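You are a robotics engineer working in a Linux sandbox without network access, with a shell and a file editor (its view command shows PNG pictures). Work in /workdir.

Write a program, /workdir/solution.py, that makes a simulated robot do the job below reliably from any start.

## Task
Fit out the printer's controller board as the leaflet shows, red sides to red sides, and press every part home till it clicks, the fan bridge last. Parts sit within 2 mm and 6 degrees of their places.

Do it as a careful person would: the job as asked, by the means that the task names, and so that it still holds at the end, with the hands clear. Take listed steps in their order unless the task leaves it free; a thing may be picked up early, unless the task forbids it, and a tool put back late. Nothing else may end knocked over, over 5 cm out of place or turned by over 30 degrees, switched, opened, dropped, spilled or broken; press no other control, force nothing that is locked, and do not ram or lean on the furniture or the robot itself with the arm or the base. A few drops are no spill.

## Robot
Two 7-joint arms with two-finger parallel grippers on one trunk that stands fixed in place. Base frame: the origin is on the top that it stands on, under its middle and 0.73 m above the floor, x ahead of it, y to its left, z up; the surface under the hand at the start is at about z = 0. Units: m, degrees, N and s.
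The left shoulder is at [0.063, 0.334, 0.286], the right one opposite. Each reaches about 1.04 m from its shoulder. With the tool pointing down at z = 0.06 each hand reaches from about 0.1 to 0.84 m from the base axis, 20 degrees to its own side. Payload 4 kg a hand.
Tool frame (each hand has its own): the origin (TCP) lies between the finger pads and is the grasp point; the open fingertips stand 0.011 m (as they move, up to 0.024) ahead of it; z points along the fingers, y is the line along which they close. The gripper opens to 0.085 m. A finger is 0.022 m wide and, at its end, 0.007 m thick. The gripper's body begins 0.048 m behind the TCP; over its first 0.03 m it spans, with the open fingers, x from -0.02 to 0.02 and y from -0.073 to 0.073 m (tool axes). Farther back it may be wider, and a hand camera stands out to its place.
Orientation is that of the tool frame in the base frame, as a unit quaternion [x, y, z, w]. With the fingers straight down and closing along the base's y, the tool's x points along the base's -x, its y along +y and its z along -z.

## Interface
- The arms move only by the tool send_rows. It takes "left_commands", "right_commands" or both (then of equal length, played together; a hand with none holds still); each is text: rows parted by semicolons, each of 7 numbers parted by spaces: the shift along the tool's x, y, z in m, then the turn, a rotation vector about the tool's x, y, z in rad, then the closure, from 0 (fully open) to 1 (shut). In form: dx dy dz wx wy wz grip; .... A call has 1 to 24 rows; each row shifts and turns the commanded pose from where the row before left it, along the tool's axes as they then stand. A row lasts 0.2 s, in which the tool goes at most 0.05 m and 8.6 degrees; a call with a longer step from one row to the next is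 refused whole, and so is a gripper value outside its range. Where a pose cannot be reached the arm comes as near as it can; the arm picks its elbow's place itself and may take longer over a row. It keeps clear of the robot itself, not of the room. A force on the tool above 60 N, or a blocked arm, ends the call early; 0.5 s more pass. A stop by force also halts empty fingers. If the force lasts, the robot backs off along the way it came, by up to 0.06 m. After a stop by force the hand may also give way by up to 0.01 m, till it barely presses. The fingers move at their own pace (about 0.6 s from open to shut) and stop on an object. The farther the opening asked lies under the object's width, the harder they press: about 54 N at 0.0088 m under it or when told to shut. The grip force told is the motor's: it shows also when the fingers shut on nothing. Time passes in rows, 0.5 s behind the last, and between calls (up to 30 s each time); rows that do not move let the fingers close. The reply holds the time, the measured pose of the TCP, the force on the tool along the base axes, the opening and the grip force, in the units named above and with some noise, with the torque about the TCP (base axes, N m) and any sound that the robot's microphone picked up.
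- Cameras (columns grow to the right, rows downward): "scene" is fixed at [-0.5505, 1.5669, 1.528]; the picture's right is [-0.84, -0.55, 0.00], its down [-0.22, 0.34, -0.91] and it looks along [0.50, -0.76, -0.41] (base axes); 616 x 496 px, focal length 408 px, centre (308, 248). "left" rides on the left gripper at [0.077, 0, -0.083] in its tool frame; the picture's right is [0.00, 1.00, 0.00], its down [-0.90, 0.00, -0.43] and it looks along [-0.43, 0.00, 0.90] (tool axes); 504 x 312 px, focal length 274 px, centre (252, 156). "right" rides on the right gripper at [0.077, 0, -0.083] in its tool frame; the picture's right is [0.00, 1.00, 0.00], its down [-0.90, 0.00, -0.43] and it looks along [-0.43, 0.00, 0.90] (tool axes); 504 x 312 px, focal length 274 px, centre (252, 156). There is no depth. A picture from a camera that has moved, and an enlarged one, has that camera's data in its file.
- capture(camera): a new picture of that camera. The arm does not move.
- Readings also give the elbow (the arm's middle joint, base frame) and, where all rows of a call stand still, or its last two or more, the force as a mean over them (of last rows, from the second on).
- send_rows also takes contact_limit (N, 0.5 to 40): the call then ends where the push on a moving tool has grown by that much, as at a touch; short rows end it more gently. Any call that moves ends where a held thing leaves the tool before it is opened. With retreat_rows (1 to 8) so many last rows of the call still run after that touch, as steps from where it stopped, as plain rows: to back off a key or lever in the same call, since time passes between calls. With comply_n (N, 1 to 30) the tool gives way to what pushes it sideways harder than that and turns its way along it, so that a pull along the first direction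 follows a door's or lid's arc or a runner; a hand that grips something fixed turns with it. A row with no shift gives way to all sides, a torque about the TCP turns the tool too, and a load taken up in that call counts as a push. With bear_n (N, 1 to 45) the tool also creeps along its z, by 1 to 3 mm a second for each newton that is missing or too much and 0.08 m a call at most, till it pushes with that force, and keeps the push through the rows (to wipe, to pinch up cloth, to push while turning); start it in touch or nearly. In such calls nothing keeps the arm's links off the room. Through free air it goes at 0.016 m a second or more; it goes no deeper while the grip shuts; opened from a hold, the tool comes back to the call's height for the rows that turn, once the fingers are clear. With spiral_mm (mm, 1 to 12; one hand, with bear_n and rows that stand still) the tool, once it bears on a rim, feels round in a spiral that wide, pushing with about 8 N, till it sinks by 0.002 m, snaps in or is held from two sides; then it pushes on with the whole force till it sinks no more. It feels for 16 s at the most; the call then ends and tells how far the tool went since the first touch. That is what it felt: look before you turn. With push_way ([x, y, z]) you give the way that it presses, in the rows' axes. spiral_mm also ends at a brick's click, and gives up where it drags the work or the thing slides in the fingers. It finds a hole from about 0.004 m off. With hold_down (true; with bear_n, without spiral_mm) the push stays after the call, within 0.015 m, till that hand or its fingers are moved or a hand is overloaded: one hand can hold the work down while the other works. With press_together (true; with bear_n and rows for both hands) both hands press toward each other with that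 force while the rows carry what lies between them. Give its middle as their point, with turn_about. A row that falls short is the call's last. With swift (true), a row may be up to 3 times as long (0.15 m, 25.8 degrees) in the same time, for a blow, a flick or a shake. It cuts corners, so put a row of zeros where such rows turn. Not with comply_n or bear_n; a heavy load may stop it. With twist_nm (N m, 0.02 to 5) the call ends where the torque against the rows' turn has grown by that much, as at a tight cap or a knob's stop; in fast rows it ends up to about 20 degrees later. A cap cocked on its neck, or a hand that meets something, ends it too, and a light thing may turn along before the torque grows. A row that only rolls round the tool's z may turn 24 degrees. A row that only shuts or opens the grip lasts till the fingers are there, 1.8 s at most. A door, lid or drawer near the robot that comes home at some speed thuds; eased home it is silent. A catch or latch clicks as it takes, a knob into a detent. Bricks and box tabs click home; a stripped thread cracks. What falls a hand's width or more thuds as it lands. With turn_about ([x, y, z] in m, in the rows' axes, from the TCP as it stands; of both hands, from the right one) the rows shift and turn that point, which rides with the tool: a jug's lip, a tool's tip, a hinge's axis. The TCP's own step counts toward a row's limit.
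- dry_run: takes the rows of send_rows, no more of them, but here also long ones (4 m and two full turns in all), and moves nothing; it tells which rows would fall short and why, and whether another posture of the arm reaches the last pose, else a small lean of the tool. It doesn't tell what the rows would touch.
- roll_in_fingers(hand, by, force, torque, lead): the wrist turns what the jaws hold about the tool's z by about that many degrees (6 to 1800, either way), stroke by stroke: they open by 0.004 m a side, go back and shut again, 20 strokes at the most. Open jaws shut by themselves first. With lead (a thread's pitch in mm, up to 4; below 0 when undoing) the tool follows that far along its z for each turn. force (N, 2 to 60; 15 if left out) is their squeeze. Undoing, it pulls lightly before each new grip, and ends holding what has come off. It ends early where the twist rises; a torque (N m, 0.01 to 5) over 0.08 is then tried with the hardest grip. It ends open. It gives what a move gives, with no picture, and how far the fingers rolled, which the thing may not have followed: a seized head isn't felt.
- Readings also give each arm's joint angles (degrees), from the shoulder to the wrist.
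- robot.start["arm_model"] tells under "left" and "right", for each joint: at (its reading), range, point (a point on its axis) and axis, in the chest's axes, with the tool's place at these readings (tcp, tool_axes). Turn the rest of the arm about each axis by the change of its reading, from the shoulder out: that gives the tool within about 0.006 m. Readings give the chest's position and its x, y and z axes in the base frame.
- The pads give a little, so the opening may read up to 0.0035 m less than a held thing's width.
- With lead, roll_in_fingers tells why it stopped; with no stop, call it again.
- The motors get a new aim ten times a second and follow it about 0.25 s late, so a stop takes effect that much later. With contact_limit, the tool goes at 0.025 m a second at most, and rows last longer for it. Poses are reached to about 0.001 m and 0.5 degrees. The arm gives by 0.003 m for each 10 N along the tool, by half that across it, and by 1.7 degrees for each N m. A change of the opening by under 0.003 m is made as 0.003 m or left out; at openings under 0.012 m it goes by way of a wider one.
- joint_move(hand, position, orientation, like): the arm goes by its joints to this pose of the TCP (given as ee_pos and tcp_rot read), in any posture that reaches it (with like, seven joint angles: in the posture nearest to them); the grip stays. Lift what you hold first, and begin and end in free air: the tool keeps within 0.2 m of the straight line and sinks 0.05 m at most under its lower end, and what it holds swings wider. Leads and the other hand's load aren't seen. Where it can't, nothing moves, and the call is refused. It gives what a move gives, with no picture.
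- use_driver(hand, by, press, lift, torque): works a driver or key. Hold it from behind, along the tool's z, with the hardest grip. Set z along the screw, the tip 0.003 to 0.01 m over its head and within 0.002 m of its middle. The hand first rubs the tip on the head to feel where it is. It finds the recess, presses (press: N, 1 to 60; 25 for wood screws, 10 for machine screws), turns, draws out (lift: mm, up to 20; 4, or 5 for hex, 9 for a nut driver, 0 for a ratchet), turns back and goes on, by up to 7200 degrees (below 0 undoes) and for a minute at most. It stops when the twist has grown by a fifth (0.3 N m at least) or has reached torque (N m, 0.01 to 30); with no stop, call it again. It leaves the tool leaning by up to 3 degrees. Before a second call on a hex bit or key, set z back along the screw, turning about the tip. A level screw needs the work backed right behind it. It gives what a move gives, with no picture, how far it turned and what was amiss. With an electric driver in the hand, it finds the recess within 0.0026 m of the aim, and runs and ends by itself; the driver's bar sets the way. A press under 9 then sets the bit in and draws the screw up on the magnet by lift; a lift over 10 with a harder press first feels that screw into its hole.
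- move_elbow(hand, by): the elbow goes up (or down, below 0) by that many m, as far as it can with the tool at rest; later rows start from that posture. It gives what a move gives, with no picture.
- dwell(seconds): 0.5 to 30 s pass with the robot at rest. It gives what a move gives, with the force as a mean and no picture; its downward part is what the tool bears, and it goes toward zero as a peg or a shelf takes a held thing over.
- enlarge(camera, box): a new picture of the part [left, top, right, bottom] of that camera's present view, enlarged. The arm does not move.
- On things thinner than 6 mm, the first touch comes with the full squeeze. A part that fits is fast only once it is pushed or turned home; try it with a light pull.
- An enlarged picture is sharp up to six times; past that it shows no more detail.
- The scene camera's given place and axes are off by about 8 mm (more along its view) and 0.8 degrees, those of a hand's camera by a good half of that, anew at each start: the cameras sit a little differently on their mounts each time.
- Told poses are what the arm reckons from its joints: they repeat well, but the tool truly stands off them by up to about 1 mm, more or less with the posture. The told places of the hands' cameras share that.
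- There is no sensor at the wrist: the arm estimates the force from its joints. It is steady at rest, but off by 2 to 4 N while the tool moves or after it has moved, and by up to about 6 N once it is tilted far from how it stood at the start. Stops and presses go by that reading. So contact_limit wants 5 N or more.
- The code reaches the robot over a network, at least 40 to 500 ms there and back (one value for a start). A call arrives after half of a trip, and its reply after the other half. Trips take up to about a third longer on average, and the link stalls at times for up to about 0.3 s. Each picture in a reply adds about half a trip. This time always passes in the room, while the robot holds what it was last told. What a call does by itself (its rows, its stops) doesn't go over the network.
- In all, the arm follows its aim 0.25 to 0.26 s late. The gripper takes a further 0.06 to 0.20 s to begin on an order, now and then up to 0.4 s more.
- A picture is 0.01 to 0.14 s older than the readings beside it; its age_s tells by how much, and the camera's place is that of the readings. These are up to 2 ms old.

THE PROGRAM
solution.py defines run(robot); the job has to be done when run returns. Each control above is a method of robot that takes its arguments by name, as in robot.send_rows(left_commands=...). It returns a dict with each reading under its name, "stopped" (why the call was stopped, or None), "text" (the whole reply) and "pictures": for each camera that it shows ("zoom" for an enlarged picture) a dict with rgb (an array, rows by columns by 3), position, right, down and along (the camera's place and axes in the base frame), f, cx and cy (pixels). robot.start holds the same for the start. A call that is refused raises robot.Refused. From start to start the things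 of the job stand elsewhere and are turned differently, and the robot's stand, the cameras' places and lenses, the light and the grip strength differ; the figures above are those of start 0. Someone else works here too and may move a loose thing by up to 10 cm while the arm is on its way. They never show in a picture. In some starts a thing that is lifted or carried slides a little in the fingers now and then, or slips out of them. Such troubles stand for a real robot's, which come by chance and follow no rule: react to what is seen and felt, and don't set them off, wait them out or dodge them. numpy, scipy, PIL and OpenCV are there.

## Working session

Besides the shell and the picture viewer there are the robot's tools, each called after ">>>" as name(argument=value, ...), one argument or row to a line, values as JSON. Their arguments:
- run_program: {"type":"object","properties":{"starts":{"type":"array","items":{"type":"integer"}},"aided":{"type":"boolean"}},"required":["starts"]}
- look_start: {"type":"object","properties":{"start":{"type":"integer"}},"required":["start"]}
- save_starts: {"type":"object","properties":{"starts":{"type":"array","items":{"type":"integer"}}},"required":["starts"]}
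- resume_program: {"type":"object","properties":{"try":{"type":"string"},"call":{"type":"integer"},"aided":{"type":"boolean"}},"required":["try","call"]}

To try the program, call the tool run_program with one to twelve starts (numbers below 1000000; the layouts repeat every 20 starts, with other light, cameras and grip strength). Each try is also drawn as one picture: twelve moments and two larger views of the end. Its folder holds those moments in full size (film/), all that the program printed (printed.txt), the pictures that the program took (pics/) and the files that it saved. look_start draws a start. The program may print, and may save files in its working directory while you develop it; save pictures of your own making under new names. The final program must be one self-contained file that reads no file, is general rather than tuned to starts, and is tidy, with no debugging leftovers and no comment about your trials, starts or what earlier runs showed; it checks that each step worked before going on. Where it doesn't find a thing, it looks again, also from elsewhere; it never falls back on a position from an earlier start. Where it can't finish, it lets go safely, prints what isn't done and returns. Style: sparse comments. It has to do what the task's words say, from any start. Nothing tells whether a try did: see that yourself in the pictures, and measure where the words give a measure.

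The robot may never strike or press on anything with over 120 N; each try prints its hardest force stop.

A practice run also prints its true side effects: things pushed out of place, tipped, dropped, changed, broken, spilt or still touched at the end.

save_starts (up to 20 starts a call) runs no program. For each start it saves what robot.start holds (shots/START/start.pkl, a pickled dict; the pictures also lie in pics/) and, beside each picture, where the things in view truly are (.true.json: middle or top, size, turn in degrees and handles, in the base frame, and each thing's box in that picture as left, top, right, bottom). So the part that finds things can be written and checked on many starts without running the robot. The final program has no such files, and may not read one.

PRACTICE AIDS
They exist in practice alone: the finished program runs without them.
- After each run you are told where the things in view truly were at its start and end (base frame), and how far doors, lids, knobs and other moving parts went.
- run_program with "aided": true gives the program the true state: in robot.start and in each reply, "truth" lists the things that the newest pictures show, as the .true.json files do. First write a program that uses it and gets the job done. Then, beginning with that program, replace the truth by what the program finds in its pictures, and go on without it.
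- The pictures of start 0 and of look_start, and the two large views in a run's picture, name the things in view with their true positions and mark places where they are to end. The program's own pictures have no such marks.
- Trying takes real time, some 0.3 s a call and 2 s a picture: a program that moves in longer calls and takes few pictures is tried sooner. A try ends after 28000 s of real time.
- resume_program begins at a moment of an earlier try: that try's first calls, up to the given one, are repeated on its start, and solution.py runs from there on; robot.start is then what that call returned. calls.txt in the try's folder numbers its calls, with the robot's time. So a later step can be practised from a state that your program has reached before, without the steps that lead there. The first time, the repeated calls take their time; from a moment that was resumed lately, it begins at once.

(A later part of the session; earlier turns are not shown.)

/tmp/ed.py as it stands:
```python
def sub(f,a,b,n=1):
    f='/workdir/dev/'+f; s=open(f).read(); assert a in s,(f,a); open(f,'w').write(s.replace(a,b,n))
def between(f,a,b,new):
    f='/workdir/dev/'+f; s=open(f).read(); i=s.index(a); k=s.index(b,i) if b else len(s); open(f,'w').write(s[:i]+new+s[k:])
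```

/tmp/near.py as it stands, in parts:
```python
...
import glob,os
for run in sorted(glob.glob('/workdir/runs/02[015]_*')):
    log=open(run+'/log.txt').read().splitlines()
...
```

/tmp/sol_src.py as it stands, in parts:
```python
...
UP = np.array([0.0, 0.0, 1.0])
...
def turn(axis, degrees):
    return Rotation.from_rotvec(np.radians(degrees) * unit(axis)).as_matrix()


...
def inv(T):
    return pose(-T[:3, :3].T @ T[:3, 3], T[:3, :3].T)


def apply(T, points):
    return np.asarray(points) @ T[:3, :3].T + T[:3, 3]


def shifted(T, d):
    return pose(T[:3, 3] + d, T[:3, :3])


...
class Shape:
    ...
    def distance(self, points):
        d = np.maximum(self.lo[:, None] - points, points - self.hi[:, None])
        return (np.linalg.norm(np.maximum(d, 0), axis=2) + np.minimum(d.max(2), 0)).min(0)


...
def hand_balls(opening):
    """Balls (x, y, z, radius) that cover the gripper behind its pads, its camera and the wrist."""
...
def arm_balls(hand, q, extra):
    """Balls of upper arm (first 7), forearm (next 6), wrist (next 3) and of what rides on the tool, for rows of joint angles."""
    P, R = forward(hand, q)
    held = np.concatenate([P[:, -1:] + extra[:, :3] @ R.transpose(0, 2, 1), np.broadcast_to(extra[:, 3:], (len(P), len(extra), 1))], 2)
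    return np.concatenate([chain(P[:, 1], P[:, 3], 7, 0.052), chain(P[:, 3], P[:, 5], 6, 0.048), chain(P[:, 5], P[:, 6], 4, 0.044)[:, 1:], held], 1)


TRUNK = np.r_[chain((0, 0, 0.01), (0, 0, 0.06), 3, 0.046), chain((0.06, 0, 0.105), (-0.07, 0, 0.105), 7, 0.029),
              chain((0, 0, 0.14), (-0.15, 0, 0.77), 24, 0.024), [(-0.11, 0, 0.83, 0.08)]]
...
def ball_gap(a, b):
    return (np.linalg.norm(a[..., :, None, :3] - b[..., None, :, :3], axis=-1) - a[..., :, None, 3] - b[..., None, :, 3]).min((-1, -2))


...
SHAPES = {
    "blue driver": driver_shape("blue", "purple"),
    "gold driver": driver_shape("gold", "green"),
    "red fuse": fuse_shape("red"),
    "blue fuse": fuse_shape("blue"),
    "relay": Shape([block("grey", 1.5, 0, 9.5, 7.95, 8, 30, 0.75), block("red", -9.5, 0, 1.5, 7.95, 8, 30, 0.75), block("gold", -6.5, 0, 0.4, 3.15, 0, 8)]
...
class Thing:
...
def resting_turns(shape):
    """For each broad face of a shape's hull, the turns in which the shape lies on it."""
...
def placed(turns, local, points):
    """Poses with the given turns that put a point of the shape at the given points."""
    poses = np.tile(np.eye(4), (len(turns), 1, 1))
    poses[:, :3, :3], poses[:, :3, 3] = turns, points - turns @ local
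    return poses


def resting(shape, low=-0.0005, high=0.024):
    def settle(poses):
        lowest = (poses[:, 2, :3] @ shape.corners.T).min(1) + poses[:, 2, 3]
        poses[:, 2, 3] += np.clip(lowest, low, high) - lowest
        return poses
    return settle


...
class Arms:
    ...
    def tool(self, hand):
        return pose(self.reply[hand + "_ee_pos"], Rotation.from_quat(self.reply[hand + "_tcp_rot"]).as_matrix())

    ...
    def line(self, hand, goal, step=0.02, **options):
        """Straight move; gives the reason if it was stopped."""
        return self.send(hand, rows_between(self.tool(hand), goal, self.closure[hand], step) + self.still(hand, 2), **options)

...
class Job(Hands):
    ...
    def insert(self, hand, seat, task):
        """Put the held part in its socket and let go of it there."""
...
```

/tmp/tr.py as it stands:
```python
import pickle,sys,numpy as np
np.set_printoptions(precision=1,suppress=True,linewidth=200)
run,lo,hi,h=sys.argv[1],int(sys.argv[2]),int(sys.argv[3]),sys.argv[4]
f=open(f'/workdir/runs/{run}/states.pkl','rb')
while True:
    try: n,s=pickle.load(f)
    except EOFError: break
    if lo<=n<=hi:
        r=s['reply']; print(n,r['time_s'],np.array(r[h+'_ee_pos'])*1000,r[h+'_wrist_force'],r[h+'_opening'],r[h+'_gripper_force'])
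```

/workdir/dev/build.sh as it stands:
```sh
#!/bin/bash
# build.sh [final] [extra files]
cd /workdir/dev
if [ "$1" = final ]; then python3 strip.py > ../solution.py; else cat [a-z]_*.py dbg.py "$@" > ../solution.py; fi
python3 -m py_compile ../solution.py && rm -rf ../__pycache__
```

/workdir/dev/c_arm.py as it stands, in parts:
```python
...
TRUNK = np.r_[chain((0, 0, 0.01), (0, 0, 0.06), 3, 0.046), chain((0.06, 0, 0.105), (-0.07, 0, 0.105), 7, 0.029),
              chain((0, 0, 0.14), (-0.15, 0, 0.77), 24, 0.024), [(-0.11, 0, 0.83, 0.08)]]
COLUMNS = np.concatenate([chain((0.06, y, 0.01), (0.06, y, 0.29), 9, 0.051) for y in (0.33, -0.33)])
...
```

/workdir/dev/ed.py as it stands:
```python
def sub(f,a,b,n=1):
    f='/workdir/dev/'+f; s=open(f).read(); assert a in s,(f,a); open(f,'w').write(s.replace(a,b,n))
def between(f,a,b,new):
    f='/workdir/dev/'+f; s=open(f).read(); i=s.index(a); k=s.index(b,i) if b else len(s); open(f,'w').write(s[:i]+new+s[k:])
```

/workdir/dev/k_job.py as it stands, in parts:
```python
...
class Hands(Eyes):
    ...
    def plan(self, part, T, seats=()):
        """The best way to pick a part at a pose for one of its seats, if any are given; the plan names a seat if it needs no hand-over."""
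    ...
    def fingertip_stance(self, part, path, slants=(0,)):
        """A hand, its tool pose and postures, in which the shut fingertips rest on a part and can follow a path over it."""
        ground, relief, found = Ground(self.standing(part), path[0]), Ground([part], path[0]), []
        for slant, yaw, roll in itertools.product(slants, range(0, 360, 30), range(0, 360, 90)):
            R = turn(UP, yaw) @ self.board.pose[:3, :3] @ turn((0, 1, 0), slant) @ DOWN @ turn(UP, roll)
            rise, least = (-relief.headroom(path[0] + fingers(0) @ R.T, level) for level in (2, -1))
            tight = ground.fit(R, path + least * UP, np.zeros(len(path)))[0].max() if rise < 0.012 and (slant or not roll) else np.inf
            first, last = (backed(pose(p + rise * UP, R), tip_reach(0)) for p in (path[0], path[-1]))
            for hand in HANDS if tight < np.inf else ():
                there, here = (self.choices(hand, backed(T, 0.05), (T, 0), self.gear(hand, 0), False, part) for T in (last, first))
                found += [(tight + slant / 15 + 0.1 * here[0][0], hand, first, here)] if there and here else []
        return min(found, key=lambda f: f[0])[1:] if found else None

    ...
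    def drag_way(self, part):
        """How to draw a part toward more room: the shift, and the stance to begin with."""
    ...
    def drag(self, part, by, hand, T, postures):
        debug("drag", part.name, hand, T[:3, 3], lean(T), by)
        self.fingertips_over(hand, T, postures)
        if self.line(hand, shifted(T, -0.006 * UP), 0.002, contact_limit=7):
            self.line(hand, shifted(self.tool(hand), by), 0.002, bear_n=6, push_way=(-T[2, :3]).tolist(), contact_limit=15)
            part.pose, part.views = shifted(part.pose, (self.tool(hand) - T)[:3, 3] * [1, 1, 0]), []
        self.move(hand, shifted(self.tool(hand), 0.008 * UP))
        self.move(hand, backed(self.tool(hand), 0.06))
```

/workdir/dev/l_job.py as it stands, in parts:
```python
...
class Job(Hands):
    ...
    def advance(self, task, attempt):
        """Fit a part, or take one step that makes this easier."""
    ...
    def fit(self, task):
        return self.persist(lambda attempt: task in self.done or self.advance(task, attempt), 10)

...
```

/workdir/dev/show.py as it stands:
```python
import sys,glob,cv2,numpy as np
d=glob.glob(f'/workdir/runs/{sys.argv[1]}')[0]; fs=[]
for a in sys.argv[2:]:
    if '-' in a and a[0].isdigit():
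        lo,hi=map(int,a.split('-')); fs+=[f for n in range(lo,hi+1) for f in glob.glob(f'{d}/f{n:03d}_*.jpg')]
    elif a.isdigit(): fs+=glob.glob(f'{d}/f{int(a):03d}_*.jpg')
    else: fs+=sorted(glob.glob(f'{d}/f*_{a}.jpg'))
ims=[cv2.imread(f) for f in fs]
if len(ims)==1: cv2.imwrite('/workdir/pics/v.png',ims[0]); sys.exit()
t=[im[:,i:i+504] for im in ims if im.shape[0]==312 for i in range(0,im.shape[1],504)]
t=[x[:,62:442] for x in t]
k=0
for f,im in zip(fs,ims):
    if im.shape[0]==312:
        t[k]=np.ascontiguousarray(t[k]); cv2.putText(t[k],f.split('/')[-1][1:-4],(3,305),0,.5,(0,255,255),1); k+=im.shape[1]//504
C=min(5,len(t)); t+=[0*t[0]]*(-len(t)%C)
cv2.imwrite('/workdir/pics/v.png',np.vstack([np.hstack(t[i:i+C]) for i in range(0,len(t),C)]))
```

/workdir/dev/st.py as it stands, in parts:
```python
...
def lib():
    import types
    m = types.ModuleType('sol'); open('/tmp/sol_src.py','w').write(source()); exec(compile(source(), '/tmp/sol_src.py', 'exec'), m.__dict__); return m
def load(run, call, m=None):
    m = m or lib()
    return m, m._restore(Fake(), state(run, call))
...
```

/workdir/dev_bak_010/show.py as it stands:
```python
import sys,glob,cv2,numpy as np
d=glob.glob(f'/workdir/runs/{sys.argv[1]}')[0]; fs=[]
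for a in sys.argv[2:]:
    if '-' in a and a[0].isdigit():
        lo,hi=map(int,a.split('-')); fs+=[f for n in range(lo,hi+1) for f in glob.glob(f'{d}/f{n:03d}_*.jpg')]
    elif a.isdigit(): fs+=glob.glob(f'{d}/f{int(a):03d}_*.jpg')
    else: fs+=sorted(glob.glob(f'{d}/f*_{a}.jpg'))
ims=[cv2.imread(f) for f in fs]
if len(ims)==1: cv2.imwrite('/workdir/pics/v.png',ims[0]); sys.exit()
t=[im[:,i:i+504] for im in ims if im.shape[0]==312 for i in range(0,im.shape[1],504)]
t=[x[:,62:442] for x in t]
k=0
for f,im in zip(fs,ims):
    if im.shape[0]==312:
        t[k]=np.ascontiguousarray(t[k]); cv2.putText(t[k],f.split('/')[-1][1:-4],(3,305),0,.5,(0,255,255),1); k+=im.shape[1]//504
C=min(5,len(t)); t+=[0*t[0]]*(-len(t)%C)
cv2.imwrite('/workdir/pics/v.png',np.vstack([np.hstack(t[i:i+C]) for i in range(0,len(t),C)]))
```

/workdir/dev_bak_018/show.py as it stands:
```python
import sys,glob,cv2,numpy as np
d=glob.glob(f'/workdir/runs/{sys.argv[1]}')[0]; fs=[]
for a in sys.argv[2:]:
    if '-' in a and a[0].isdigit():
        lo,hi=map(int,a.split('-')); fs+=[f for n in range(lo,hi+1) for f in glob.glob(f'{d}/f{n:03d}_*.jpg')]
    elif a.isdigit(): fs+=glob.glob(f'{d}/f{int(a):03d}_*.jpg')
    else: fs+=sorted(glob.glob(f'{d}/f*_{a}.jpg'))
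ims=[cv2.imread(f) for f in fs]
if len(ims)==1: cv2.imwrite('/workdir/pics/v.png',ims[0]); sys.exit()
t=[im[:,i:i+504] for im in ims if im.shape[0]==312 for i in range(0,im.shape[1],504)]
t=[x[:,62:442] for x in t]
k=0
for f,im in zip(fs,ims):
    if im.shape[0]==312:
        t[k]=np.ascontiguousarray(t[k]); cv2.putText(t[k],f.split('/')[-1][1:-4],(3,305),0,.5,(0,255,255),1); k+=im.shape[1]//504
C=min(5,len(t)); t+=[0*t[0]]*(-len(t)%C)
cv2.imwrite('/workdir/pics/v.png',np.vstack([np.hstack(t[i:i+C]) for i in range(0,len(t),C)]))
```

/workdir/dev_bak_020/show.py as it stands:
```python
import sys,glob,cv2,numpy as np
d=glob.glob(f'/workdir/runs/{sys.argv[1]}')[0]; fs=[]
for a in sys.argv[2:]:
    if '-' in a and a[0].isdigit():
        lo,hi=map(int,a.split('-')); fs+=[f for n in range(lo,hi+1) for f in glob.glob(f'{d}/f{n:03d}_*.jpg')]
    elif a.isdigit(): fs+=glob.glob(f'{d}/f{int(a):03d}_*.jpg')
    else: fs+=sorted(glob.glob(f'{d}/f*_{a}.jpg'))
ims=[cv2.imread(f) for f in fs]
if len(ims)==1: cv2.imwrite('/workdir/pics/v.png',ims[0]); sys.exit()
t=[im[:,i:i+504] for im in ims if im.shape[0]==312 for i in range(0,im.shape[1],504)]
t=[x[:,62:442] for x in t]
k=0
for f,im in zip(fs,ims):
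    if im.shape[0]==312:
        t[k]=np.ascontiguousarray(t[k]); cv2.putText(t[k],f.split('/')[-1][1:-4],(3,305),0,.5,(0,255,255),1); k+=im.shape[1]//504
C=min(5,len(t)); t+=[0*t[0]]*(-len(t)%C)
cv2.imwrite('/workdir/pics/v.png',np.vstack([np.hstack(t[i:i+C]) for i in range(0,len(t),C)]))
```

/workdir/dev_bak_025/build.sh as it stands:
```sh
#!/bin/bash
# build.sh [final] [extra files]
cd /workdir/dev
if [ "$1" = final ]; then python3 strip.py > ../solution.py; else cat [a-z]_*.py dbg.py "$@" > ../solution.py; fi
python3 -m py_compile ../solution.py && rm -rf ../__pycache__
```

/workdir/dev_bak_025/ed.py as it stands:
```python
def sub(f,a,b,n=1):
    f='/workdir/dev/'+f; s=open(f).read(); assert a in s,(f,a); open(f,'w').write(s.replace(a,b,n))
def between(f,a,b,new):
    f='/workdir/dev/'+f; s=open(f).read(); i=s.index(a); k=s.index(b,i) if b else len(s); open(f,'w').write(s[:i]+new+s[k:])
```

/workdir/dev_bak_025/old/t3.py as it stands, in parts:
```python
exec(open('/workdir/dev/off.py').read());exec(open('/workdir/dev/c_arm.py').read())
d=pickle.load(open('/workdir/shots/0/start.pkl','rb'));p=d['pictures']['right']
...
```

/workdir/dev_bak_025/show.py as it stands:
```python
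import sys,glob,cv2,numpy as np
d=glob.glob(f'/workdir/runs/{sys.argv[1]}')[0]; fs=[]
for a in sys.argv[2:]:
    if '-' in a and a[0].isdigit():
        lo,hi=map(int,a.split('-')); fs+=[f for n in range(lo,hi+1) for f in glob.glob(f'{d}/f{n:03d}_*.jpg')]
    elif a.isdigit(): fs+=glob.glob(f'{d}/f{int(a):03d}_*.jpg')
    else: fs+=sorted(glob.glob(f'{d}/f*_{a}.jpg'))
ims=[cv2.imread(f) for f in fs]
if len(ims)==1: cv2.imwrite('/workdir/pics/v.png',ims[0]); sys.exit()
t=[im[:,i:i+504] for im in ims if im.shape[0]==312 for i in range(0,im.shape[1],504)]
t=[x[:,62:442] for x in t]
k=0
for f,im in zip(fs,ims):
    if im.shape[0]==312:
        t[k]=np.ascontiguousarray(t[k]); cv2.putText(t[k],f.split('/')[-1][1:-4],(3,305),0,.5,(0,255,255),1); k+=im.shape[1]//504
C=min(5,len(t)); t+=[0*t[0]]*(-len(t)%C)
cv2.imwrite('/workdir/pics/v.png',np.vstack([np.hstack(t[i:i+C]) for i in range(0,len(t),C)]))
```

```bash
cd /workdir && grep -E "RESULT|NEAR|TROUBLE|no way| drag |body|contact" runs/026_start17/log.txt | cut -c1-230
```

```text
[130 225s] drag red fuse right [ 0.389 -0.178  0.026] 54.927 [-0.016  0.     0.   ]
[139 266s]   reply send_rows {'contact_limit': 7} head pan, tilt: [-0.5, 63.0] | stopped in row 7 (right hand): the force on the tool changed by as much as was asked; the commanded pose now lies on the row's line, as far along as 
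[140 269s]   reply send_rows {'bear_n': 6, 'contact_limit': 15} head pan, tilt: [-0.5, 63.0]
[151 292s] RESULT red fuse 55 [-16.   0.   0.] [-16.161   1.182  -0.953]
[157 303s] drag blue fuse right [ 0.161 -0.073  0.031] 29.9271 [-0.038 -0.014  0.   ]
[174 354s] RESULT blue fuse 30 [-37.588 -13.681   0.   ] [ 0.212 -0.748 -1.026]
[184 372s] drag blue driver left [0.291 0.289 0.036] 54.927 [-0.007 -0.039  0.   ]
[191 400s]   reply send_rows {'contact_limit': 7} head pan, tilt: [-0.5, 63.0] | stopped in row 6 (left hand): the force on the tool changed by as much as was asked; the commanded pose now lies on the row's line, as far along as t
[192 404s]   reply send_rows {'bear_n': 6, 'contact_limit': 15} head pan, tilt: [-0.5, 63.0]
[201 420s] TROUBLE the blue driver is not where it was
[211 440s] drag gold driver right [0.157 0.109 0.04 ] 29.9271 [0.038 0.014 0.   ]
[228 494s] RESULT gold driver 30 [37.588 13.681  0.   ] [-0.723 -0.41  -0.427]
[234 513s] drag plug right [ 0.122 -0.011  0.039] 29.9271 [ 0.031 -0.026  0.   ]
[241 556s]   reply send_rows {'contact_limit': 7} head pan, tilt: [-0.5, 63.0] | stopped in row 6 (right hand): the force on the tool changed by as much as was asked; the commanded pose now lies on the row's line, as far along as 
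[242 561s]   reply send_rows {'bear_n': 6, 'contact_limit': 15} head pan, tilt: [-0.5, 63.0]
[252 585s] RESULT plug 30 [ 30.642 -25.712   0.   ] [ 29.441 -26.46    0.378]
[258 603s] drag red fuse right [ 0.385 -0.155  0.03 ] 29.9271 [-0.007  0.039  0.   ]
[267 636s]   reply send_rows {'contact_limit': 7} head pan, tilt: [-0.5, 63.0] | stopped in row 4 (right hand): the force on the tool changed by as much as was asked; the commanded pose now lies on the row's line, as far along as 
[268 641s]   reply send_rows {'bear_n': 6, 'contact_limit': 15} head pan, tilt: [-0.5, 63.0]
[278 659s] TROUBLE the red fuse is not where it was
[287 689s] NEAR drag red fuse 10 2 54.927 [ 0.137 -0.34   0.027]
[288 692s] NEAR end [ 1.049  0.38  -0.373]
[301 728s] NEAR drag red fuse -50 1 54.927 [ 0.198 -0.61  -0.451]
[302 730s] NEAR end [-0.64   0.064 -0.451]
[310 754s]   reply send_rows {'contact_limit': 8} right hand out of reach, approached as far as the arm can: row 8 (row 8: the arm would meet the robot's body; short by 0.005 m and 0.0 degrees) | head pan, tilt: [-0.5, 63.0]
[311 755s]   reply send_rows {'contact_limit': 8} right hand out of reach, approached as far as the arm can: row 1 (row 1: the arm would meet the robot's body; short by 0.004 m and 0.0 degrees) | head pan, tilt: [-0.5, 63.0]
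[313 756s] TROUBLE red fuse 85 4 the right hand fell short
[326 787s] NEAR grasp blue driver -20 3 5.0081 28.3487 [0.736 0.439 0.251]
[328 790s] NEAR lift [ 0.169 -0.766 14.029]
[340 818s] NEAR grasp blue driver 40 8 3.3377 13.3487 [-0.786 -0.172  0.795]
[342 822s] NEAR lift [-0.372  0.139 15.008]
[353 842s] NEAR grasp plug 0 5 2.9153 30.5256 [ 0.028  0.459 -0.201]
[355 844s] NEAR lift [-0.022 -0.569 14.959]
[366 864s] NEAR grasp relay 70 2 0.6445 15.0 [-0.129 -0.472 -0.066]
[368 867s] NEAR lift [ 0.225 -0.007 14.997]
[380 895s] NEAR grasp relay -30 6 0.9044 15.0 [-0.469 -0.759  0.375]
[382 899s] NEAR lift [-0.33  -0.289 14.659]
[392 933s] NEAR drag red fuse 35 0 54.927 [-0.099 -0.42   0.153]
[393 936s] NEAR end [-0.099  0.239 -0.147]
[404 961s] NEAR grasp stick -60 8 0.9211 15.0 [0.552 0.082 0.509]
[406 965s] NEAR lift [ 0.207 -0.253 15.166]
```

```bash
cd /workdir && python3 /tmp/tr.py 026_start17 162 168 right; python3 /tmp/tr.py 026_start17 215 222 right;  python3 /tmp/tr.py 026_start17 136 142 right; python3 /tmp/tr.py 026_start17 264 270 right; python3 /tmp/tr.py 026_start17 188 194 left; python3 dev/show.py 026_start17 inspect
```

```text
162 331.1 [161.7 -73.3  35.6] [0.1, 0.8, 0.6] 0.0 34.2
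163 332.3 [161.5 -72.4  34.7] [1.1, 0.0, 1.9] 0.0 34.8
164 334.2 [161.8 -71.9  28.3] [1.8, -0.6, 6.3] 0.0 34.3
165 335.4 [161.5 -72.2  34. ] [1.3, -0.4, 0.8] 0.0 34.5
166 337.0 [187.4 -58.   85.6] [-0.4, -1.5, 0.8] 0.0 34.8
167 338.8 [187.3 -58.   85.4] [-0.3, -1.5, 0.8] 0.085 0.1
168 341.1 [149.5 -30.4 119.1] [0.3, 0.0, -0.4] 0.085 0.1
215 470.3 [156.9 108.5  43.3] [2.4, -0.6, 2.4] 0.0 36.2
216 471.4 [156.4 108.9  44.4] [2.3, -0.4, 2.5] 0.0 35.9
217 472.6 [156.8 108.5  43.2] [1.6, -1.0, 2.8] 0.0 36.2
218 474.6 [157.1 110.   38.2] [1.0, 0.1, 9.1] 0.0 35.8
219 475.8 [156.9 108.9  42.2] [1.5, 0.0, -0.4] 0.0 36.0
220 477.0 [156.8 109.4  46.6] [0.7, -0.8, 0.0] 0.0 36.0
221 478.6 [186.7 109.2  98.5] [0.5, -0.7, 1.3] 0.0 36.4
222 480.6 [186.7 109.2  98.5] [0.6, -0.8, 1.3] 0.085 0.1
136 262.0 [ 389.4 -178.2   30.4] [2.9, -2.0, 1.3] 0.0 34.9
137 263.2 [ 388.4 -178.2   30.2] [2.5, -1.4, 1.2] 0.0 34.6
138 264.4 [ 389.4 -177.2   30.3] [2.1, -2.1, 1.9] 0.0 35.0
139 266.5 [ 388.4 -178.1   23.2] [2.9, -1.6, 3.5] 0.0 35.6
140 269.2 [ 371.9 -177.5   23.2] [5.5, -1.2, 5.6] 0.0 34.4
141 270.4 [ 372.  -177.8   29.7] [4.2, -1.5, 1.7] 0.0 34.7
142 272.0 [ 372.2 -226.7   64.1] [2.7, -0.8, -0.4] 0.0 35.3
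264 632.4 [ 385.3 -154.5   34.6] [2.4, 1.4, 1.5] 0.0 35.2
265 633.6 [ 385.3 -154.5   34.6] [2.4, 1.5, 1.6] 0.0 35.0
266 634.8 [ 385.5 -154.3   33.6] [2.3, 1.0, 1.8] 0.0 35.2
267 636.3 [ 385.9 -154.7   30.7] [2.4, -0.9, 2.9] 0.0 35.4
268 641.2 [ 376.9 -115.5   26.7] [3.6, -2.3, 4.4] 0.0 34.7
269 642.4 [ 376.9 -115.7   33.2] [2.2, -0.1, -0.1] 0.0 35.7
270 644.0 [ 377.2 -145.7   85.1] [1.7, -0.5, 1.6] 0.0 35.2
188 395.4 [291.1 289.5  38.8] [2.3, -0.9, -2.2] 0.0 35.0
189 396.6 [291.3 288.5  40.1] [1.9, -1.7, -1.9] 0.0 34.2
190 397.8 [291.3 289.6  39.9] [1.9, -1.9, -2.1] 0.0 34.1
191 399.5 [291.1 290.5  35.6] [2.6, -0.2, -0.1] 0.0 34.4
192 404.5 [284.2 249.9  19.7] [2.7, -1.6, 0.0] 0.0 34.9
193 405.7 [283.9 249.8  27.3] [2.6, -3.4, -1.0] 0.0 34.7
194 407.5 [309.  292.6  62. ] [1.5, -2.5, -2.8] 0.0 34.2
```

```bash
cd /workdir && sed -i "s#runs/02\[015\]_\*#runs/026_*#" /tmp/near.py && python3 /tmp/near.py; cat > /tmp/ok.py <<'EOF'
import sys,pickle,numpy as np
sys.path.insert(0,'/workdir/dev')
import st
m=st.lib()
f=open('/workdir/runs/026_start17/states.pkl','rb')
while True:
    try: n,s=pickle.load(f)
    except EOFError: break
    if n in (287,301,311,326,340,353,366,380,392,404):
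        r=s['reply']; h=min(m.HANDS,key=lambda h:np.hypot(*r[h+'_ee_pos'][:2])); op=r[h+'_opening']
        B=m.arm_balls(h,np.radians(r[h+'_joint angles']),m.hand_balls(op))[0]
        G=np.linalg.norm(B[:,None,:3]-m.TRUNK[:,:3],axis=2)-B[:,None,3]-m.TRUNK[:,3]
        i,k=np.unravel_index(G.argmin(),G.shape)
        print(n,h,round(G.min()*1000,1),i,k,m.TRUNK[k].round(3),'col',round(m.ball_gap(B[11:],m.COLUMNS)*1000,1))
EOF
python3 /tmp/ok.py
```

```text
026_start17 310 right body [ 2.8 71.7 55.8] z [-0.0, -0.01, -1.0] y [0.98, 0.21, -0.0] op 28.1 r fing 58.3 63.4 59.3 tcp r 71.8 gap trunk 6.1 col 118.3
026_start17 311 right body [ 2.8 71.8 56. ] z [0.0, -0.01, -1.0] y [0.98, 0.21, -0.0] op 28.1 r fing 58.5 63.5 59.5 tcp r 71.9 gap trunk 6.7 col 117.8
026_start17 313 right short [ 2.8 71.8 56. ] z [-0.0, -0.01, -1.0] y [0.98, 0.21, -0.0] op 28.1 r fing 58.4 63.5 59.4 tcp r 71.9 gap trunk 6.7 col 117.8
287 right 21.4 28 3 [0.06  0.    0.105 0.029] col 210.8
301 left 25.8 16 1 [0.    0.    0.035 0.046] col 81.0
311 right 6.7 27 12 [-0.013  0.     0.195  0.024] col 117.8
326 left 12.1 24 3 [0.06  0.    0.105 0.029] col 148.9
340 right 5.8 22 2 [0.    0.    0.06  0.046] col 94.6
353 right 5.2 26 3 [0.06  0.    0.105 0.029] col 207.5
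366 right 21.2 19 3 [0.06  0.    0.105 0.029] col 86.9
380 left 10.7 24 3 [0.06  0.    0.105 0.029] col 108.9
392 left 5.6 28 3 [0.06  0.    0.105 0.029] col 222.3
404 left 6.1 24 3 [0.06  0.    0.105 0.029] col 104.1
```

```bash
cd /workdir/dev && python3 - <<'EOF'
from ed import *
sub('c_arm.py','(-0.15, 0, 0.77), 24, 0.024)','(-0.15, 0, 0.77), 24, 0.03)')
sub('k_job.py','''        if self.line(hand, shifted(T, -0.006 * UP), 0.002, contact_limit=7):
            self.line(hand, shifted(self.tool(hand), by), 0.002, bear_n=6, push_way=(-T[2, :3]).tolist(), contact_limit=15)
            part.pose, part.views = shifted(part.pose, (self.tool(hand) - T)[:3, 3] * [1, 1, 0]), []
''','''        self.line(hand, shifted(T, -0.005 * UP), 0.002, contact_limit=7)
        self.line(hand, shifted(self.tool(hand), by), 0.002, bear_n=6, push_way=(-T[2, :3]).tolist(), contact_limit=15)
        part.pose, part.views = shifted(part.pose, (self.tool(hand) - T)[:3, 3] * [1, 1, 0]), []
''')
sub('k_job.py','tight + slant / 15 + 0.1','tight + slant / self.random.uniform(10, 20) + 0.1')
EOF
cat > /tmp/mcb.py <<'EOF'
import sys,time,numpy as np
sys.path.insert(0,'/workdir/dev')
import st
np.set_printoptions(precision=0,suppress=True,linewidth=200)
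m,j=st.load('025_start3',1442)
j.things=[t for t in j.things if not t.loose]
print([t.name for t in j.things])
for h in m.HANDS: j.reply[h+'_joint angles']=np.degrees(m.PARKED).tolist()
rng=np.random.default_rng(int(sys.argv[2]) if len(sys.argv)>2 else 0)
name='blue fuse'; sh=m.SHAPES[name]; res=[]
turns=np.array([R for R in np.concatenate(m.resting_turns(sh)) if abs(R[2,1])>0.9])
while len(res)<int(sys.argv[1]):
    R=m.turn(m.UP,rng.uniform(0,12))@turns[rng.integers(len(turns))]
    xy=rng.uniform((-75,-50),(75,50))*1e-3
    T=m.resting(sh,0.0116,0.0116)(m.placed(R[None],sh.middle,m.apply(j.board.pose,np.r_[xy,0])))[0]
    P=m.apply(T,sh.points)+0.0015*m.UP
    if min(t.shape.distance(m.apply(m.inv(t.pose),P)).min() for t in j.things)<0: continue
    p=m.Thing(name,sh,T); j.things.append(p)
    out=[]
    for k in range(4):
        pl=j.plan(p,p.pose); out.append(round(pl.cost,1))
        if pl.cost<24: break
        way=j.drag_way(p)
        if not way: out.append('noway'); break
        out.append((way[0][:2]*1000).round().tolist()); p.pose=m.shifted(p.pose,way[0])
    print(xy*1000,out,flush=True)
    res.append((out[0]<24,pl.cost<24,pl.cost<np.inf)); j.things.remove(p)
print(np.mean(res,0)*100)
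EOF
python3 /tmp/mcb.py 50
```

```text
['wall', 'robot', 'robot', 'board', 'neighbours', 'leaflet', 'gold driver', 'blue driver', 'blue driver', 'blue driver', 'red fuse', 'holder', 'holder']
[61.913 10.664] [np.float64(22.6)]
[54.477  4.146] [np.float64(2.0)]
[ 28.267 -11.108] [np.float64(2.4)]
[ 10.729 -17.813] [np.float64(22.7)]
[38.693  1.276] [np.float64(3.6)]
[ 68.862 -13.06 ] [np.float64(13.7)]
[61.538  6.14 ] [np.float64(6.5)]
[3.903 2.343] [np.float64(23.1)]
[ 43.45  -40.725] [np.float64(7.1)]
[-2.17  -7.737] [np.float64(17.5)]
[62.076 -2.385] [np.float64(3.8)]
[-3.575 -7.146] [np.float64(2.3)]
[ 9.662 -1.55 ] [inf, [-7.0, -39.0], np.float64(4.6)]
[ 29.423 -17.202] [np.float64(2.6)]
[ 26.22  -13.718] [np.float64(2.3)]
[-45.105   1.217] [inf, [-5.0, -28.0], inf, [-5.0, -26.0], inf, [7.0, -39.0], np.float64(3.8)]
[ 19.724 -14.364] [np.float64(22.6)]
[18.741 -8.604] [np.float64(1.3)]
[25.673  3.122] [np.float64(21.8)]
[-2.022 -2.406] [inf, [-1.0, -8.0], np.float64(6.7)]
[ 59.209 -45.173] [np.float64(2.5)]
[-57.354   0.597] [inf, [6.0, 10.0], inf, [-5.0, -4.0], inf, [9.0, 3.0], inf, [-1.0, -6.0]]
[-63.73    5.104] [inf, [6.0, 10.0], np.float64(3.4)]
[11.536  2.782] [np.float64(19.9)]
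[ 51.452 -41.868] [np.float64(4.5)]
[-27.599   0.806] [inf, [-7.0, -12.0], np.float64(4.2)]
[-63.534   3.423] [inf, [7.0, 12.0], np.float64(3.8)]
[64.031 -8.282] [np.float64(2.5)]
[64.134 -2.738] [np.float64(2.8)]
[ 18.543 -12.254] [np.float64(1.5)]
[34.812  2.617] [np.float64(1.3)]
[45.954 -4.895] [np.float64(2.5)]
[-18.494  -0.58 ] [inf, [-5.0, -26.0], np.float64(6.4)]
[69.339 -4.114] [np.float64(3.0)]
[58.554  1.009] [np.float64(18.3)]
[ 32.733 -10.152] [np.float64(17.3)]
[49.484  2.39 ] [np.float64(1.2)]
[43.502 -3.501] [np.float64(2.2)]
[ 47.162 -41.031] [inf, [-2.0, -14.0], np.float64(14.4)]
[55.379 -6.169] [np.float64(8.9)]
[61.361 -9.661] [np.float64(2.6)]
[-30.989  -4.342] [inf, [7.0, 12.0], inf, [-7.0, -39.0], np.float64(17.1)]
[ 40.108 -17.334] [np.float64(13.8)]
[11.598  1.604] [np.float64(20.0)]
[ 10.106 -14.527] [inf, [5.0, -28.0], np.float64(4.6)]
[ 40.469 -37.66 ] [np.float64(3.4)]
[ 27.722 -13.27 ] [np.float64(3.0)]
[-58.017   2.225] [inf, [2.0, 14.0], np.float64(22.6)]
[44.306 -5.888] [np.float64(3.8)]
[ 45.029 -10.389] [np.float64(16.4)]
[76. 98. 98.]
```

```bash
cd /workdir/dev && python3 - <<'EOF'
from ed import *
sub('l_job.py','self.advance(task, attempt), 10)','self.advance(task, attempt), 12)')
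EOF
cd /workdir && dev/build.sh
```

```text
(no output)
```

>>> run_program(
  starts=[7,8,9,11,12,2],
)

```text
start 7: the program ran to its end; ended at 1789 s after 1001 calls; force stops 0; side effects: none; picture: runs/027_start7/film.png
truly, at the start (base frame, m): blue fuse middle [0.395, -0.203, 0.002], turned -19.0 degrees; grey relay middle [0.382, -0.13, 0.008], turned -100.0 degrees; fan bridge middle [0.369, 0.001, 0.022], turned -102.0 degrees; controller leaflet middle [0.529, -0.025, 0.133], turned -90.0 degrees; fuse holder middle [0.285, -0.215, 0.008], turned -90.0 degrees; gearbox leaflet middle [0.731, -0.005, 0.133], turned 90.0 degrees; driver holder middle [0.285, 0.165, 0.008], turned -90.0 degrees
truly, at the end (base frame, m): red fuse middle [0.246, 0.033, 0.024], turned 90.0 degrees; blue fuse middle [0.224, 0.033, 0.024], turned 90.0 degrees; grey relay middle [0.232, -0.005, 0.029], turned -90.0 degrees; green terminal plug middle [0.226, -0.043, 0.025], turned -91.0 degrees; memory stick middle [0.232, -0.081, 0.032], turned -90.0 degrees; fan bridge middle [0.286, -0.025, 0.033], turned -90.0 degrees; feed knob middle [0.28, -0.605, 0.087], turned -90.0 degrees; black thumb nut middle [0.28, -0.566, 0.083], turned -90.0 degrees; extruder cover middle [0.28, -0.605, 0.072], turned -90.0 degrees; extruder leaflet middle [0.528, -0.605, 0.133], turned -90.0 degrees; red scrap tray middle [0.3, -0.795, 0.012], turned -90.0 degrees; new drive gear middle [0.25, -0.455, 0.01], turned -90.0 degrees
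All parts are fitted.

start 8: the program ran to its end; ended at 2161 s after 1083 calls; force stops 0; side effects: none; picture: runs/027_start8/film.png
truly, at the start (base frame, m): blue motor driver middle [0.086, 0.197, 0.007], turned -109.0 degrees; gold motor driver middle [0.306, 0.538, 0.007], turned 3.0 degrees; red fuse middle [0.317, 0.412, 0.002], turned 8.0 degrees; grey relay middle [0.102, 0.112, 0.008], turned 9.0 degrees; green terminal plug middle [0.288, 0.08, 0.012], turned 171.0 degrees; fan bridge middle [0.377, 0.213, 0.022], turned 103.0 degrees; fuse holder middle [0.283, 0.05, 0.008], turned -93.0 degrees; controller leaflet middle [0.529, 0.225, 0.133], turned -90.0 degrees; driver holder middle [0.202, 0.434, 0.008], turned -119.0 degrees; black thumb nut middle [0.28, -0.316, 0.083], turned -90.0 degrees; gearbox leaflet middle [0.731, 0.245, 0.133], turned 90.0 degrees
truly, at the end (base frame, m): blue motor driver middle [0.286, 0.267, 0.025], turned -90.0 degrees; blue motor driver middle [0.286, 0.239, 0.025], turned -90.0 degrees; blue motor driver middle [0.286, 0.211, 0.025], turned -90.0 degrees; gold motor driver middle [0.286, 0.183, 0.025], turned -90.0 degrees; red fuse middle [0.246, 0.283, 0.024], turned 90.0 degrees; blue fuse middle [0.224, 0.283, 0.024], turned -90.0 degrees; grey relay middle [0.232, 0.245, 0.029], turned -90.0 degrees; green terminal plug middle [0.226, 0.207, 0.025], turned -90.0 degrees; memory stick middle [0.233, 0.169, 0.033], turned 90.0 degrees; fan bridge middle [0.286, 0.225, 0.033], turned 90.0 degrees; red scrap tray middle [0.3, -0.545, 0.012], turned -90.0 degrees; feed knob middle [0.28, -0.355, 0.087], turned -90.0 degrees; extruder cover middle [0.28, -0.355, 0.072], turned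 -90.0 degrees; driver holder middle [0.202, 0.434, 0.008], turned -119.0 degrees; black thumb nut middle [0.28, -0.316, 0.083], turned -90.0 degrees; extruder leaflet middle [0.529, -0.355, 0.133], turned -90.0 degrees
All parts are fitted.

start 9: the program ran to its end; ended at 2309 s after 1173 calls; force stops 0; side effects: none; picture: runs/027_start9/film.png
truly, at the start (base frame, m): blue motor driver middle [0.313, 0.373, 0.007], turned 85.0 degrees; blue motor driver middle [0.43, 0.482, 0.007], turned -35.0 degrees; blue fuse middle [0.33, 0.128, 0.002], turned 48.0 degrees; green terminal plug middle [0.387, 0.16, 0.007], turned -163.0 degrees; memory stick middle [0.314, 0.434, 0.028], turned -95.0 degrees; fan bridge middle [0.379, 0.293, 0.022], turned -91.0 degrees; controller leaflet middle [0.519, 0.174, 0.133], turned -91.0 degrees; driver holder middle [0.259, 0.438, 0.008], turned -95.0 degrees; fuse holder middle [0.285, 0.035, 0.008], turned -90.0 degrees
truly, at the end (base frame, m): blue motor driver middle [0.286, 0.211, 0.025], turned -90.0 degrees; blue motor driver middle [0.286, 0.267, 0.025], turned -90.0 degrees; blue motor driver middle [0.286, 0.239, 0.025], turned -90.0 degrees; gold motor driver middle [0.286, 0.183, 0.025], turned -90.0 degrees; red fuse middle [0.246, 0.283, 0.024], turned 90.0 degrees; blue fuse middle [0.224, 0.283, 0.024], turned -90.0 degrees; grey relay middle [0.232, 0.245, 0.029], turned -90.0 degrees; green terminal plug middle [0.226, 0.207, 0.025], turned -90.0 degrees; memory stick middle [0.232, 0.169, 0.032], turned -90.0 degrees; fan bridge middle [0.286, 0.225, 0.033], turned -90.0 degrees; red scrap tray middle [0.3, -0.545, 0.012], turned -90.0 degrees; driver holder middle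 [0.259, 0.438, 0.008], turned -95.0 degrees; extruder cover middle [0.28, -0.355, 0.072], turned -90.0 degrees; extruder leaflet middle [0.529, -0.355, 0.133], turned -90.0 degrees
All parts are fitted.

start 11: the program ran to its end; ended at 1954 s after 1113 calls; force stops 1, the hardest at 69 N; side effects: none; picture: runs/027_start11/film.png
truly, at the start (base frame, m): blue motor driver middle [0.149, 0.082, 0.011], turned -164.0 degrees; blue motor driver middle [0.135, 0.064, 0.011], turned 44.0 degrees; blue motor driver middle [0.271, 0.136, 0.007], turned 25.0 degrees; gold motor driver middle [0.342, 0.132, 0.007], turned -128.0 degrees; red fuse middle [0.162, -0.036, 0.002], turned 143.0 degrees; blue fuse middle [0.37, -0.301, 0.002], turned 0.0 degrees; grey relay middle [0.402, 0.073, 0.008], turned 139.0 degrees; green terminal plug middle [0.305, -0.137, 0.007], turned -13.0 degrees; memory stick middle [0.24, 0.212, 0.028], turned -81.0 degrees; fan bridge middle [0.377, -0.046, 0.022], turned -77.0 degrees; controller leaflet middle [0.529, -0.025, 0.133], turned -90.0 degrees; fuse holder middle [0.285, -0.215, 0.008], turned -90.0 degrees; driver holder middle [0.186, 0.203, 0.008], turned -81.0 degrees; gearbox leaflet middle [0.731, -0.005, 0.133], turned 90.0 degrees
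truly, at the end (base frame, m): gold motor driver middle [0.286, -0.067, 0.025], turned -90.0 degrees; red fuse middle [0.246, 0.033, 0.024], turned -90.0 degrees; blue fuse middle [0.224, 0.033, 0.024], turned -90.0 degrees; grey relay middle [0.232, -0.005, 0.029], turned -89.0 degrees; green terminal plug middle [0.226, -0.043, 0.025], turned 90.0 degrees; memory stick middle [0.232, -0.082, 0.033], turned -90.0 degrees; fan bridge middle [0.286, -0.025, 0.033], turned -90.0 degrees; feed knob middle [0.28, -0.605, 0.087], turned -90.0 degrees; black thumb nut middle [0.28, -0.566, 0.083], turned -90.0 degrees; extruder cover middle [0.28, -0.605, 0.072], turned -90.0 degrees; extruder leaflet middle [0.528, -0.605, 0.133], turned -90.0 degrees; red scrap tray middle [0.3, -0.795, 0.012], turned -90.0 degrees; new drive gear middle [0.25, -0.455, 0.01], turned -90.0 degrees
All parts are fitted.

start 12: the program ran to its end; ended at 1982 s after 1138 calls; force stops 0; side effects: none; picture: runs/027_start12/film.png
truly, at the start (base frame, m): blue motor driver middle [0.119, 0.154, 0.007], turned 75.0 degrees; blue motor driver middle [0.347, 0.343, 0.007], turned 161.0 degrees; blue motor driver middle [0.184, 0.188, 0.007], turned 170.0 degrees; gold motor driver middle [0.327, 0.045, 0.012], turned -141.0 degrees; red fuse middle [0.064, 0.114, 0.002], turned 75.0 degrees; blue fuse middle [0.141, -0.163, 0.002], turned -83.0 degrees; grey relay middle [0.387, -0.044, 0.008], turned 161.0 degrees; green terminal plug middle [0.318, 0.196, 0.007], turned 94.0 degrees; memory stick middle [0.31, 0.281, 0.028], turned -89.0 degrees; fan bridge middle [0.38, 0.075, 0.022], turned -90.0 degrees; controller leaflet middle [0.521, 0.059, 0.133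], turned -92.0 degrees; fuse holder middle [0.285, -0.115, 0.008], turned -90.0 degrees; driver holder middle [0.256, 0.28, 0.008], turned -89.0 degrees; gearbox leaflet middle [0.731, 0.095, 0.133], turned 90.0 degrees
truly, at the end (base frame, m): blue motor driver middle [0.286, 0.089, 0.025], turned -90.0 degrees; blue motor driver middle [0.286, 0.061, 0.025], turned -90.0 degrees; blue motor driver middle [0.286, 0.117, 0.025], turned -90.0 degrees; gold motor driver middle [0.286, 0.033, 0.025], turned -90.0 degrees; blue fuse middle [0.224, 0.133, 0.024], turned 90.0 degrees; grey relay middle [0.232, 0.095, 0.029], turned -90.0 degrees; green terminal plug middle [0.226, 0.057, 0.025], turned 90.0 degrees; memory stick middle [0.232, 0.019, 0.032], turned -90.0 degrees; fan bridge middle [0.286, 0.075, 0.033], turned -90.0 degrees; feed knob middle [0.28, -0.505, 0.087], turned -90.0 degrees; extruder cover middle [0.28, -0.505, 0.072], turned -90.0 degrees; black thumb nut middle [0.28, -0.466, 0.083], turned -90.0 degrees; red scrap tray middle [0.3, -0.695, 0.012], turned -90.0 degrees; extruder leaflet middle [0.528, -0.505, 0.133], turned -90.0 degrees; new drive gear middle [0.25, -0.355, 0.01], turned -90.0 degrees
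All parts are fitted.

start 2: the program ran to its end; ended at 4120 s after 2287 calls; force stops 0; side effects: none; picture: runs/027_start2/film.png
truly, at the start (base frame, m): blue motor driver middle [0.397, 0.259, 0.007], turned -35.0 degrees; gold motor driver middle [0.335, 0.251, 0.007], turned 121.0 degrees; green terminal plug middle [0.384, 0.334, 0.007], turned 128.0 degrees; memory stick middle [0.284, 0.391, 0.028], turned -90.0 degrees; fan bridge middle [0.076, 0.158, 0.022], turned -52.0 degrees; controller leaflet middle [0.522, 0.161, 0.133], turned -90.0 degrees; fuse holder middle [0.285, -0.015, 0.008], turned -90.0 degrees; driver holder middle [0.229, 0.391, 0.008], turned -90.0 degrees; gearbox leaflet middle [0.731, 0.195, 0.133], turned 90.0 degrees
truly, at the end (base frame, m): blue motor driver middle [0.286, 0.217, 0.025], turned -90.0 degrees; blue motor driver middle [0.286, 0.189, 0.025], turned -90.0 degrees; blue motor driver middle [0.286, 0.161, 0.025], turned -90.0 degrees; gold motor driver middle [0.286, 0.133, 0.025], turned -90.0 degrees; red fuse middle [0.246, 0.233, 0.024], turned 90.0 degrees; blue fuse middle [0.224, 0.233, 0.024], turned 90.0 degrees; grey relay middle [0.232, 0.195, 0.029], turned -90.0 degrees; green terminal plug middle [0.226, 0.157, 0.025], turned 90.0 degrees; memory stick middle [0.232, 0.119, 0.032], turned 90.0 degrees; fan bridge middle [0.286, 0.175, 0.033], turned -90.0 degrees; red scrap tray middle [0.3, -0.595, 0.012], turned -90.0 degrees; extruder leaflet middle [0.529, -0.405, 0.133], turned -90.0 degrees; driver holder middle [0.229, 0.391, 0.008], turned -90.0 degrees
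All parts are fitted.
```

```bash
cd /workdir; grep -n "TROUBLE\|BUG\|no click\|pushed\| drag " runs/027_*/log.txt | cut -c1-200; grep -n -i "force stop\|above 60\|stopped in" runs/027_start11/log.txt | grep -v "as much as was asked" | cut -c1-400
```

```text
runs/027_start11/log.txt:191:[530 948s] TROUBLE the right hand did not get hold of the red fuse
runs/027_start11/log.txt:232:[630 1124s] TROUBLE the blue fuse has moved
runs/027_start11/log.txt:234:[638 1135s] TROUBLE the blue fuse is not where it was
runs/027_start12/log.txt:213:[569 1017s] TROUBLE the blue fuse is not in the left hand as it should be
runs/027_start12/log.txt:276:[755 1339s] TROUBLE the relay has moved
runs/027_start12/log.txt:279:[765 1357s] TROUBLE the relay is not where it was
runs/027_start2/log.txt:29:[161 301s] TROUBLE the right arm was stopped: stopped (right hand): the held thing left the tool; the commanded pose is now the measured one
runs/027_start2/log.txt:90:[372 688s] TROUBLE the left hand was stopped: stopped in row 5 (left hand): the held thing left the tool; the commanded pose is now the measured one
runs/027_start2/log.txt:205:[714 1314s] TROUBLE the right arm was stopped: stopped (right hand): the held thing left the tool; the commanded pose is now the measured one
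runs/027_start2/log.txt:229:[816 1506s] TROUBLE the right arm was stopped: stopped (right hand): the held thing left the tool; the commanded pose is now the measured one
runs/027_start2/log.txt:391:[1378 2455s] TROUBLE the left arm was stopped: stopped (left hand): the held thing left the tool; the commanded pose is now the measured one
runs/027_start2/log.txt:463:[1607 2874s] TROUBLE the right arm was stopped: stopped (right hand): the held thing left the tool; the commanded pose is now the measured one
runs/027_start2/log.txt:485:[1730 3102s] TROUBLE the right arm was stopped: stopped (right hand): the held thing left the tool; the commanded pose is now the measured one
runs/027_start2/log.txt:515:[1864 3370s] TROUBLE the left arm was stopped: stopped (left hand): the held thing left the tool; the commanded pose is now the measured one
runs/027_start2/log.txt:543:[1997 3642s] TROUBLE the right arm was stopped: stopped (right hand): the held thing left the tool; the commanded pose is now the measured one
130:[379 676s]   reply send_rows {} head pan, tilt: [-11.7, 63.5] | heard: snap | stopped in row 3 (left hand): the force on the tool passed its limit at 69 N (the readings are from after the stop); the commanded pose is now the measured one
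188:[528 946s]   reply send_rows {} head pan, tilt: [-11.7, 63.5] | stopped in row 3 (right hand): the held thing left the tool; the commanded pose is now the measured one
```

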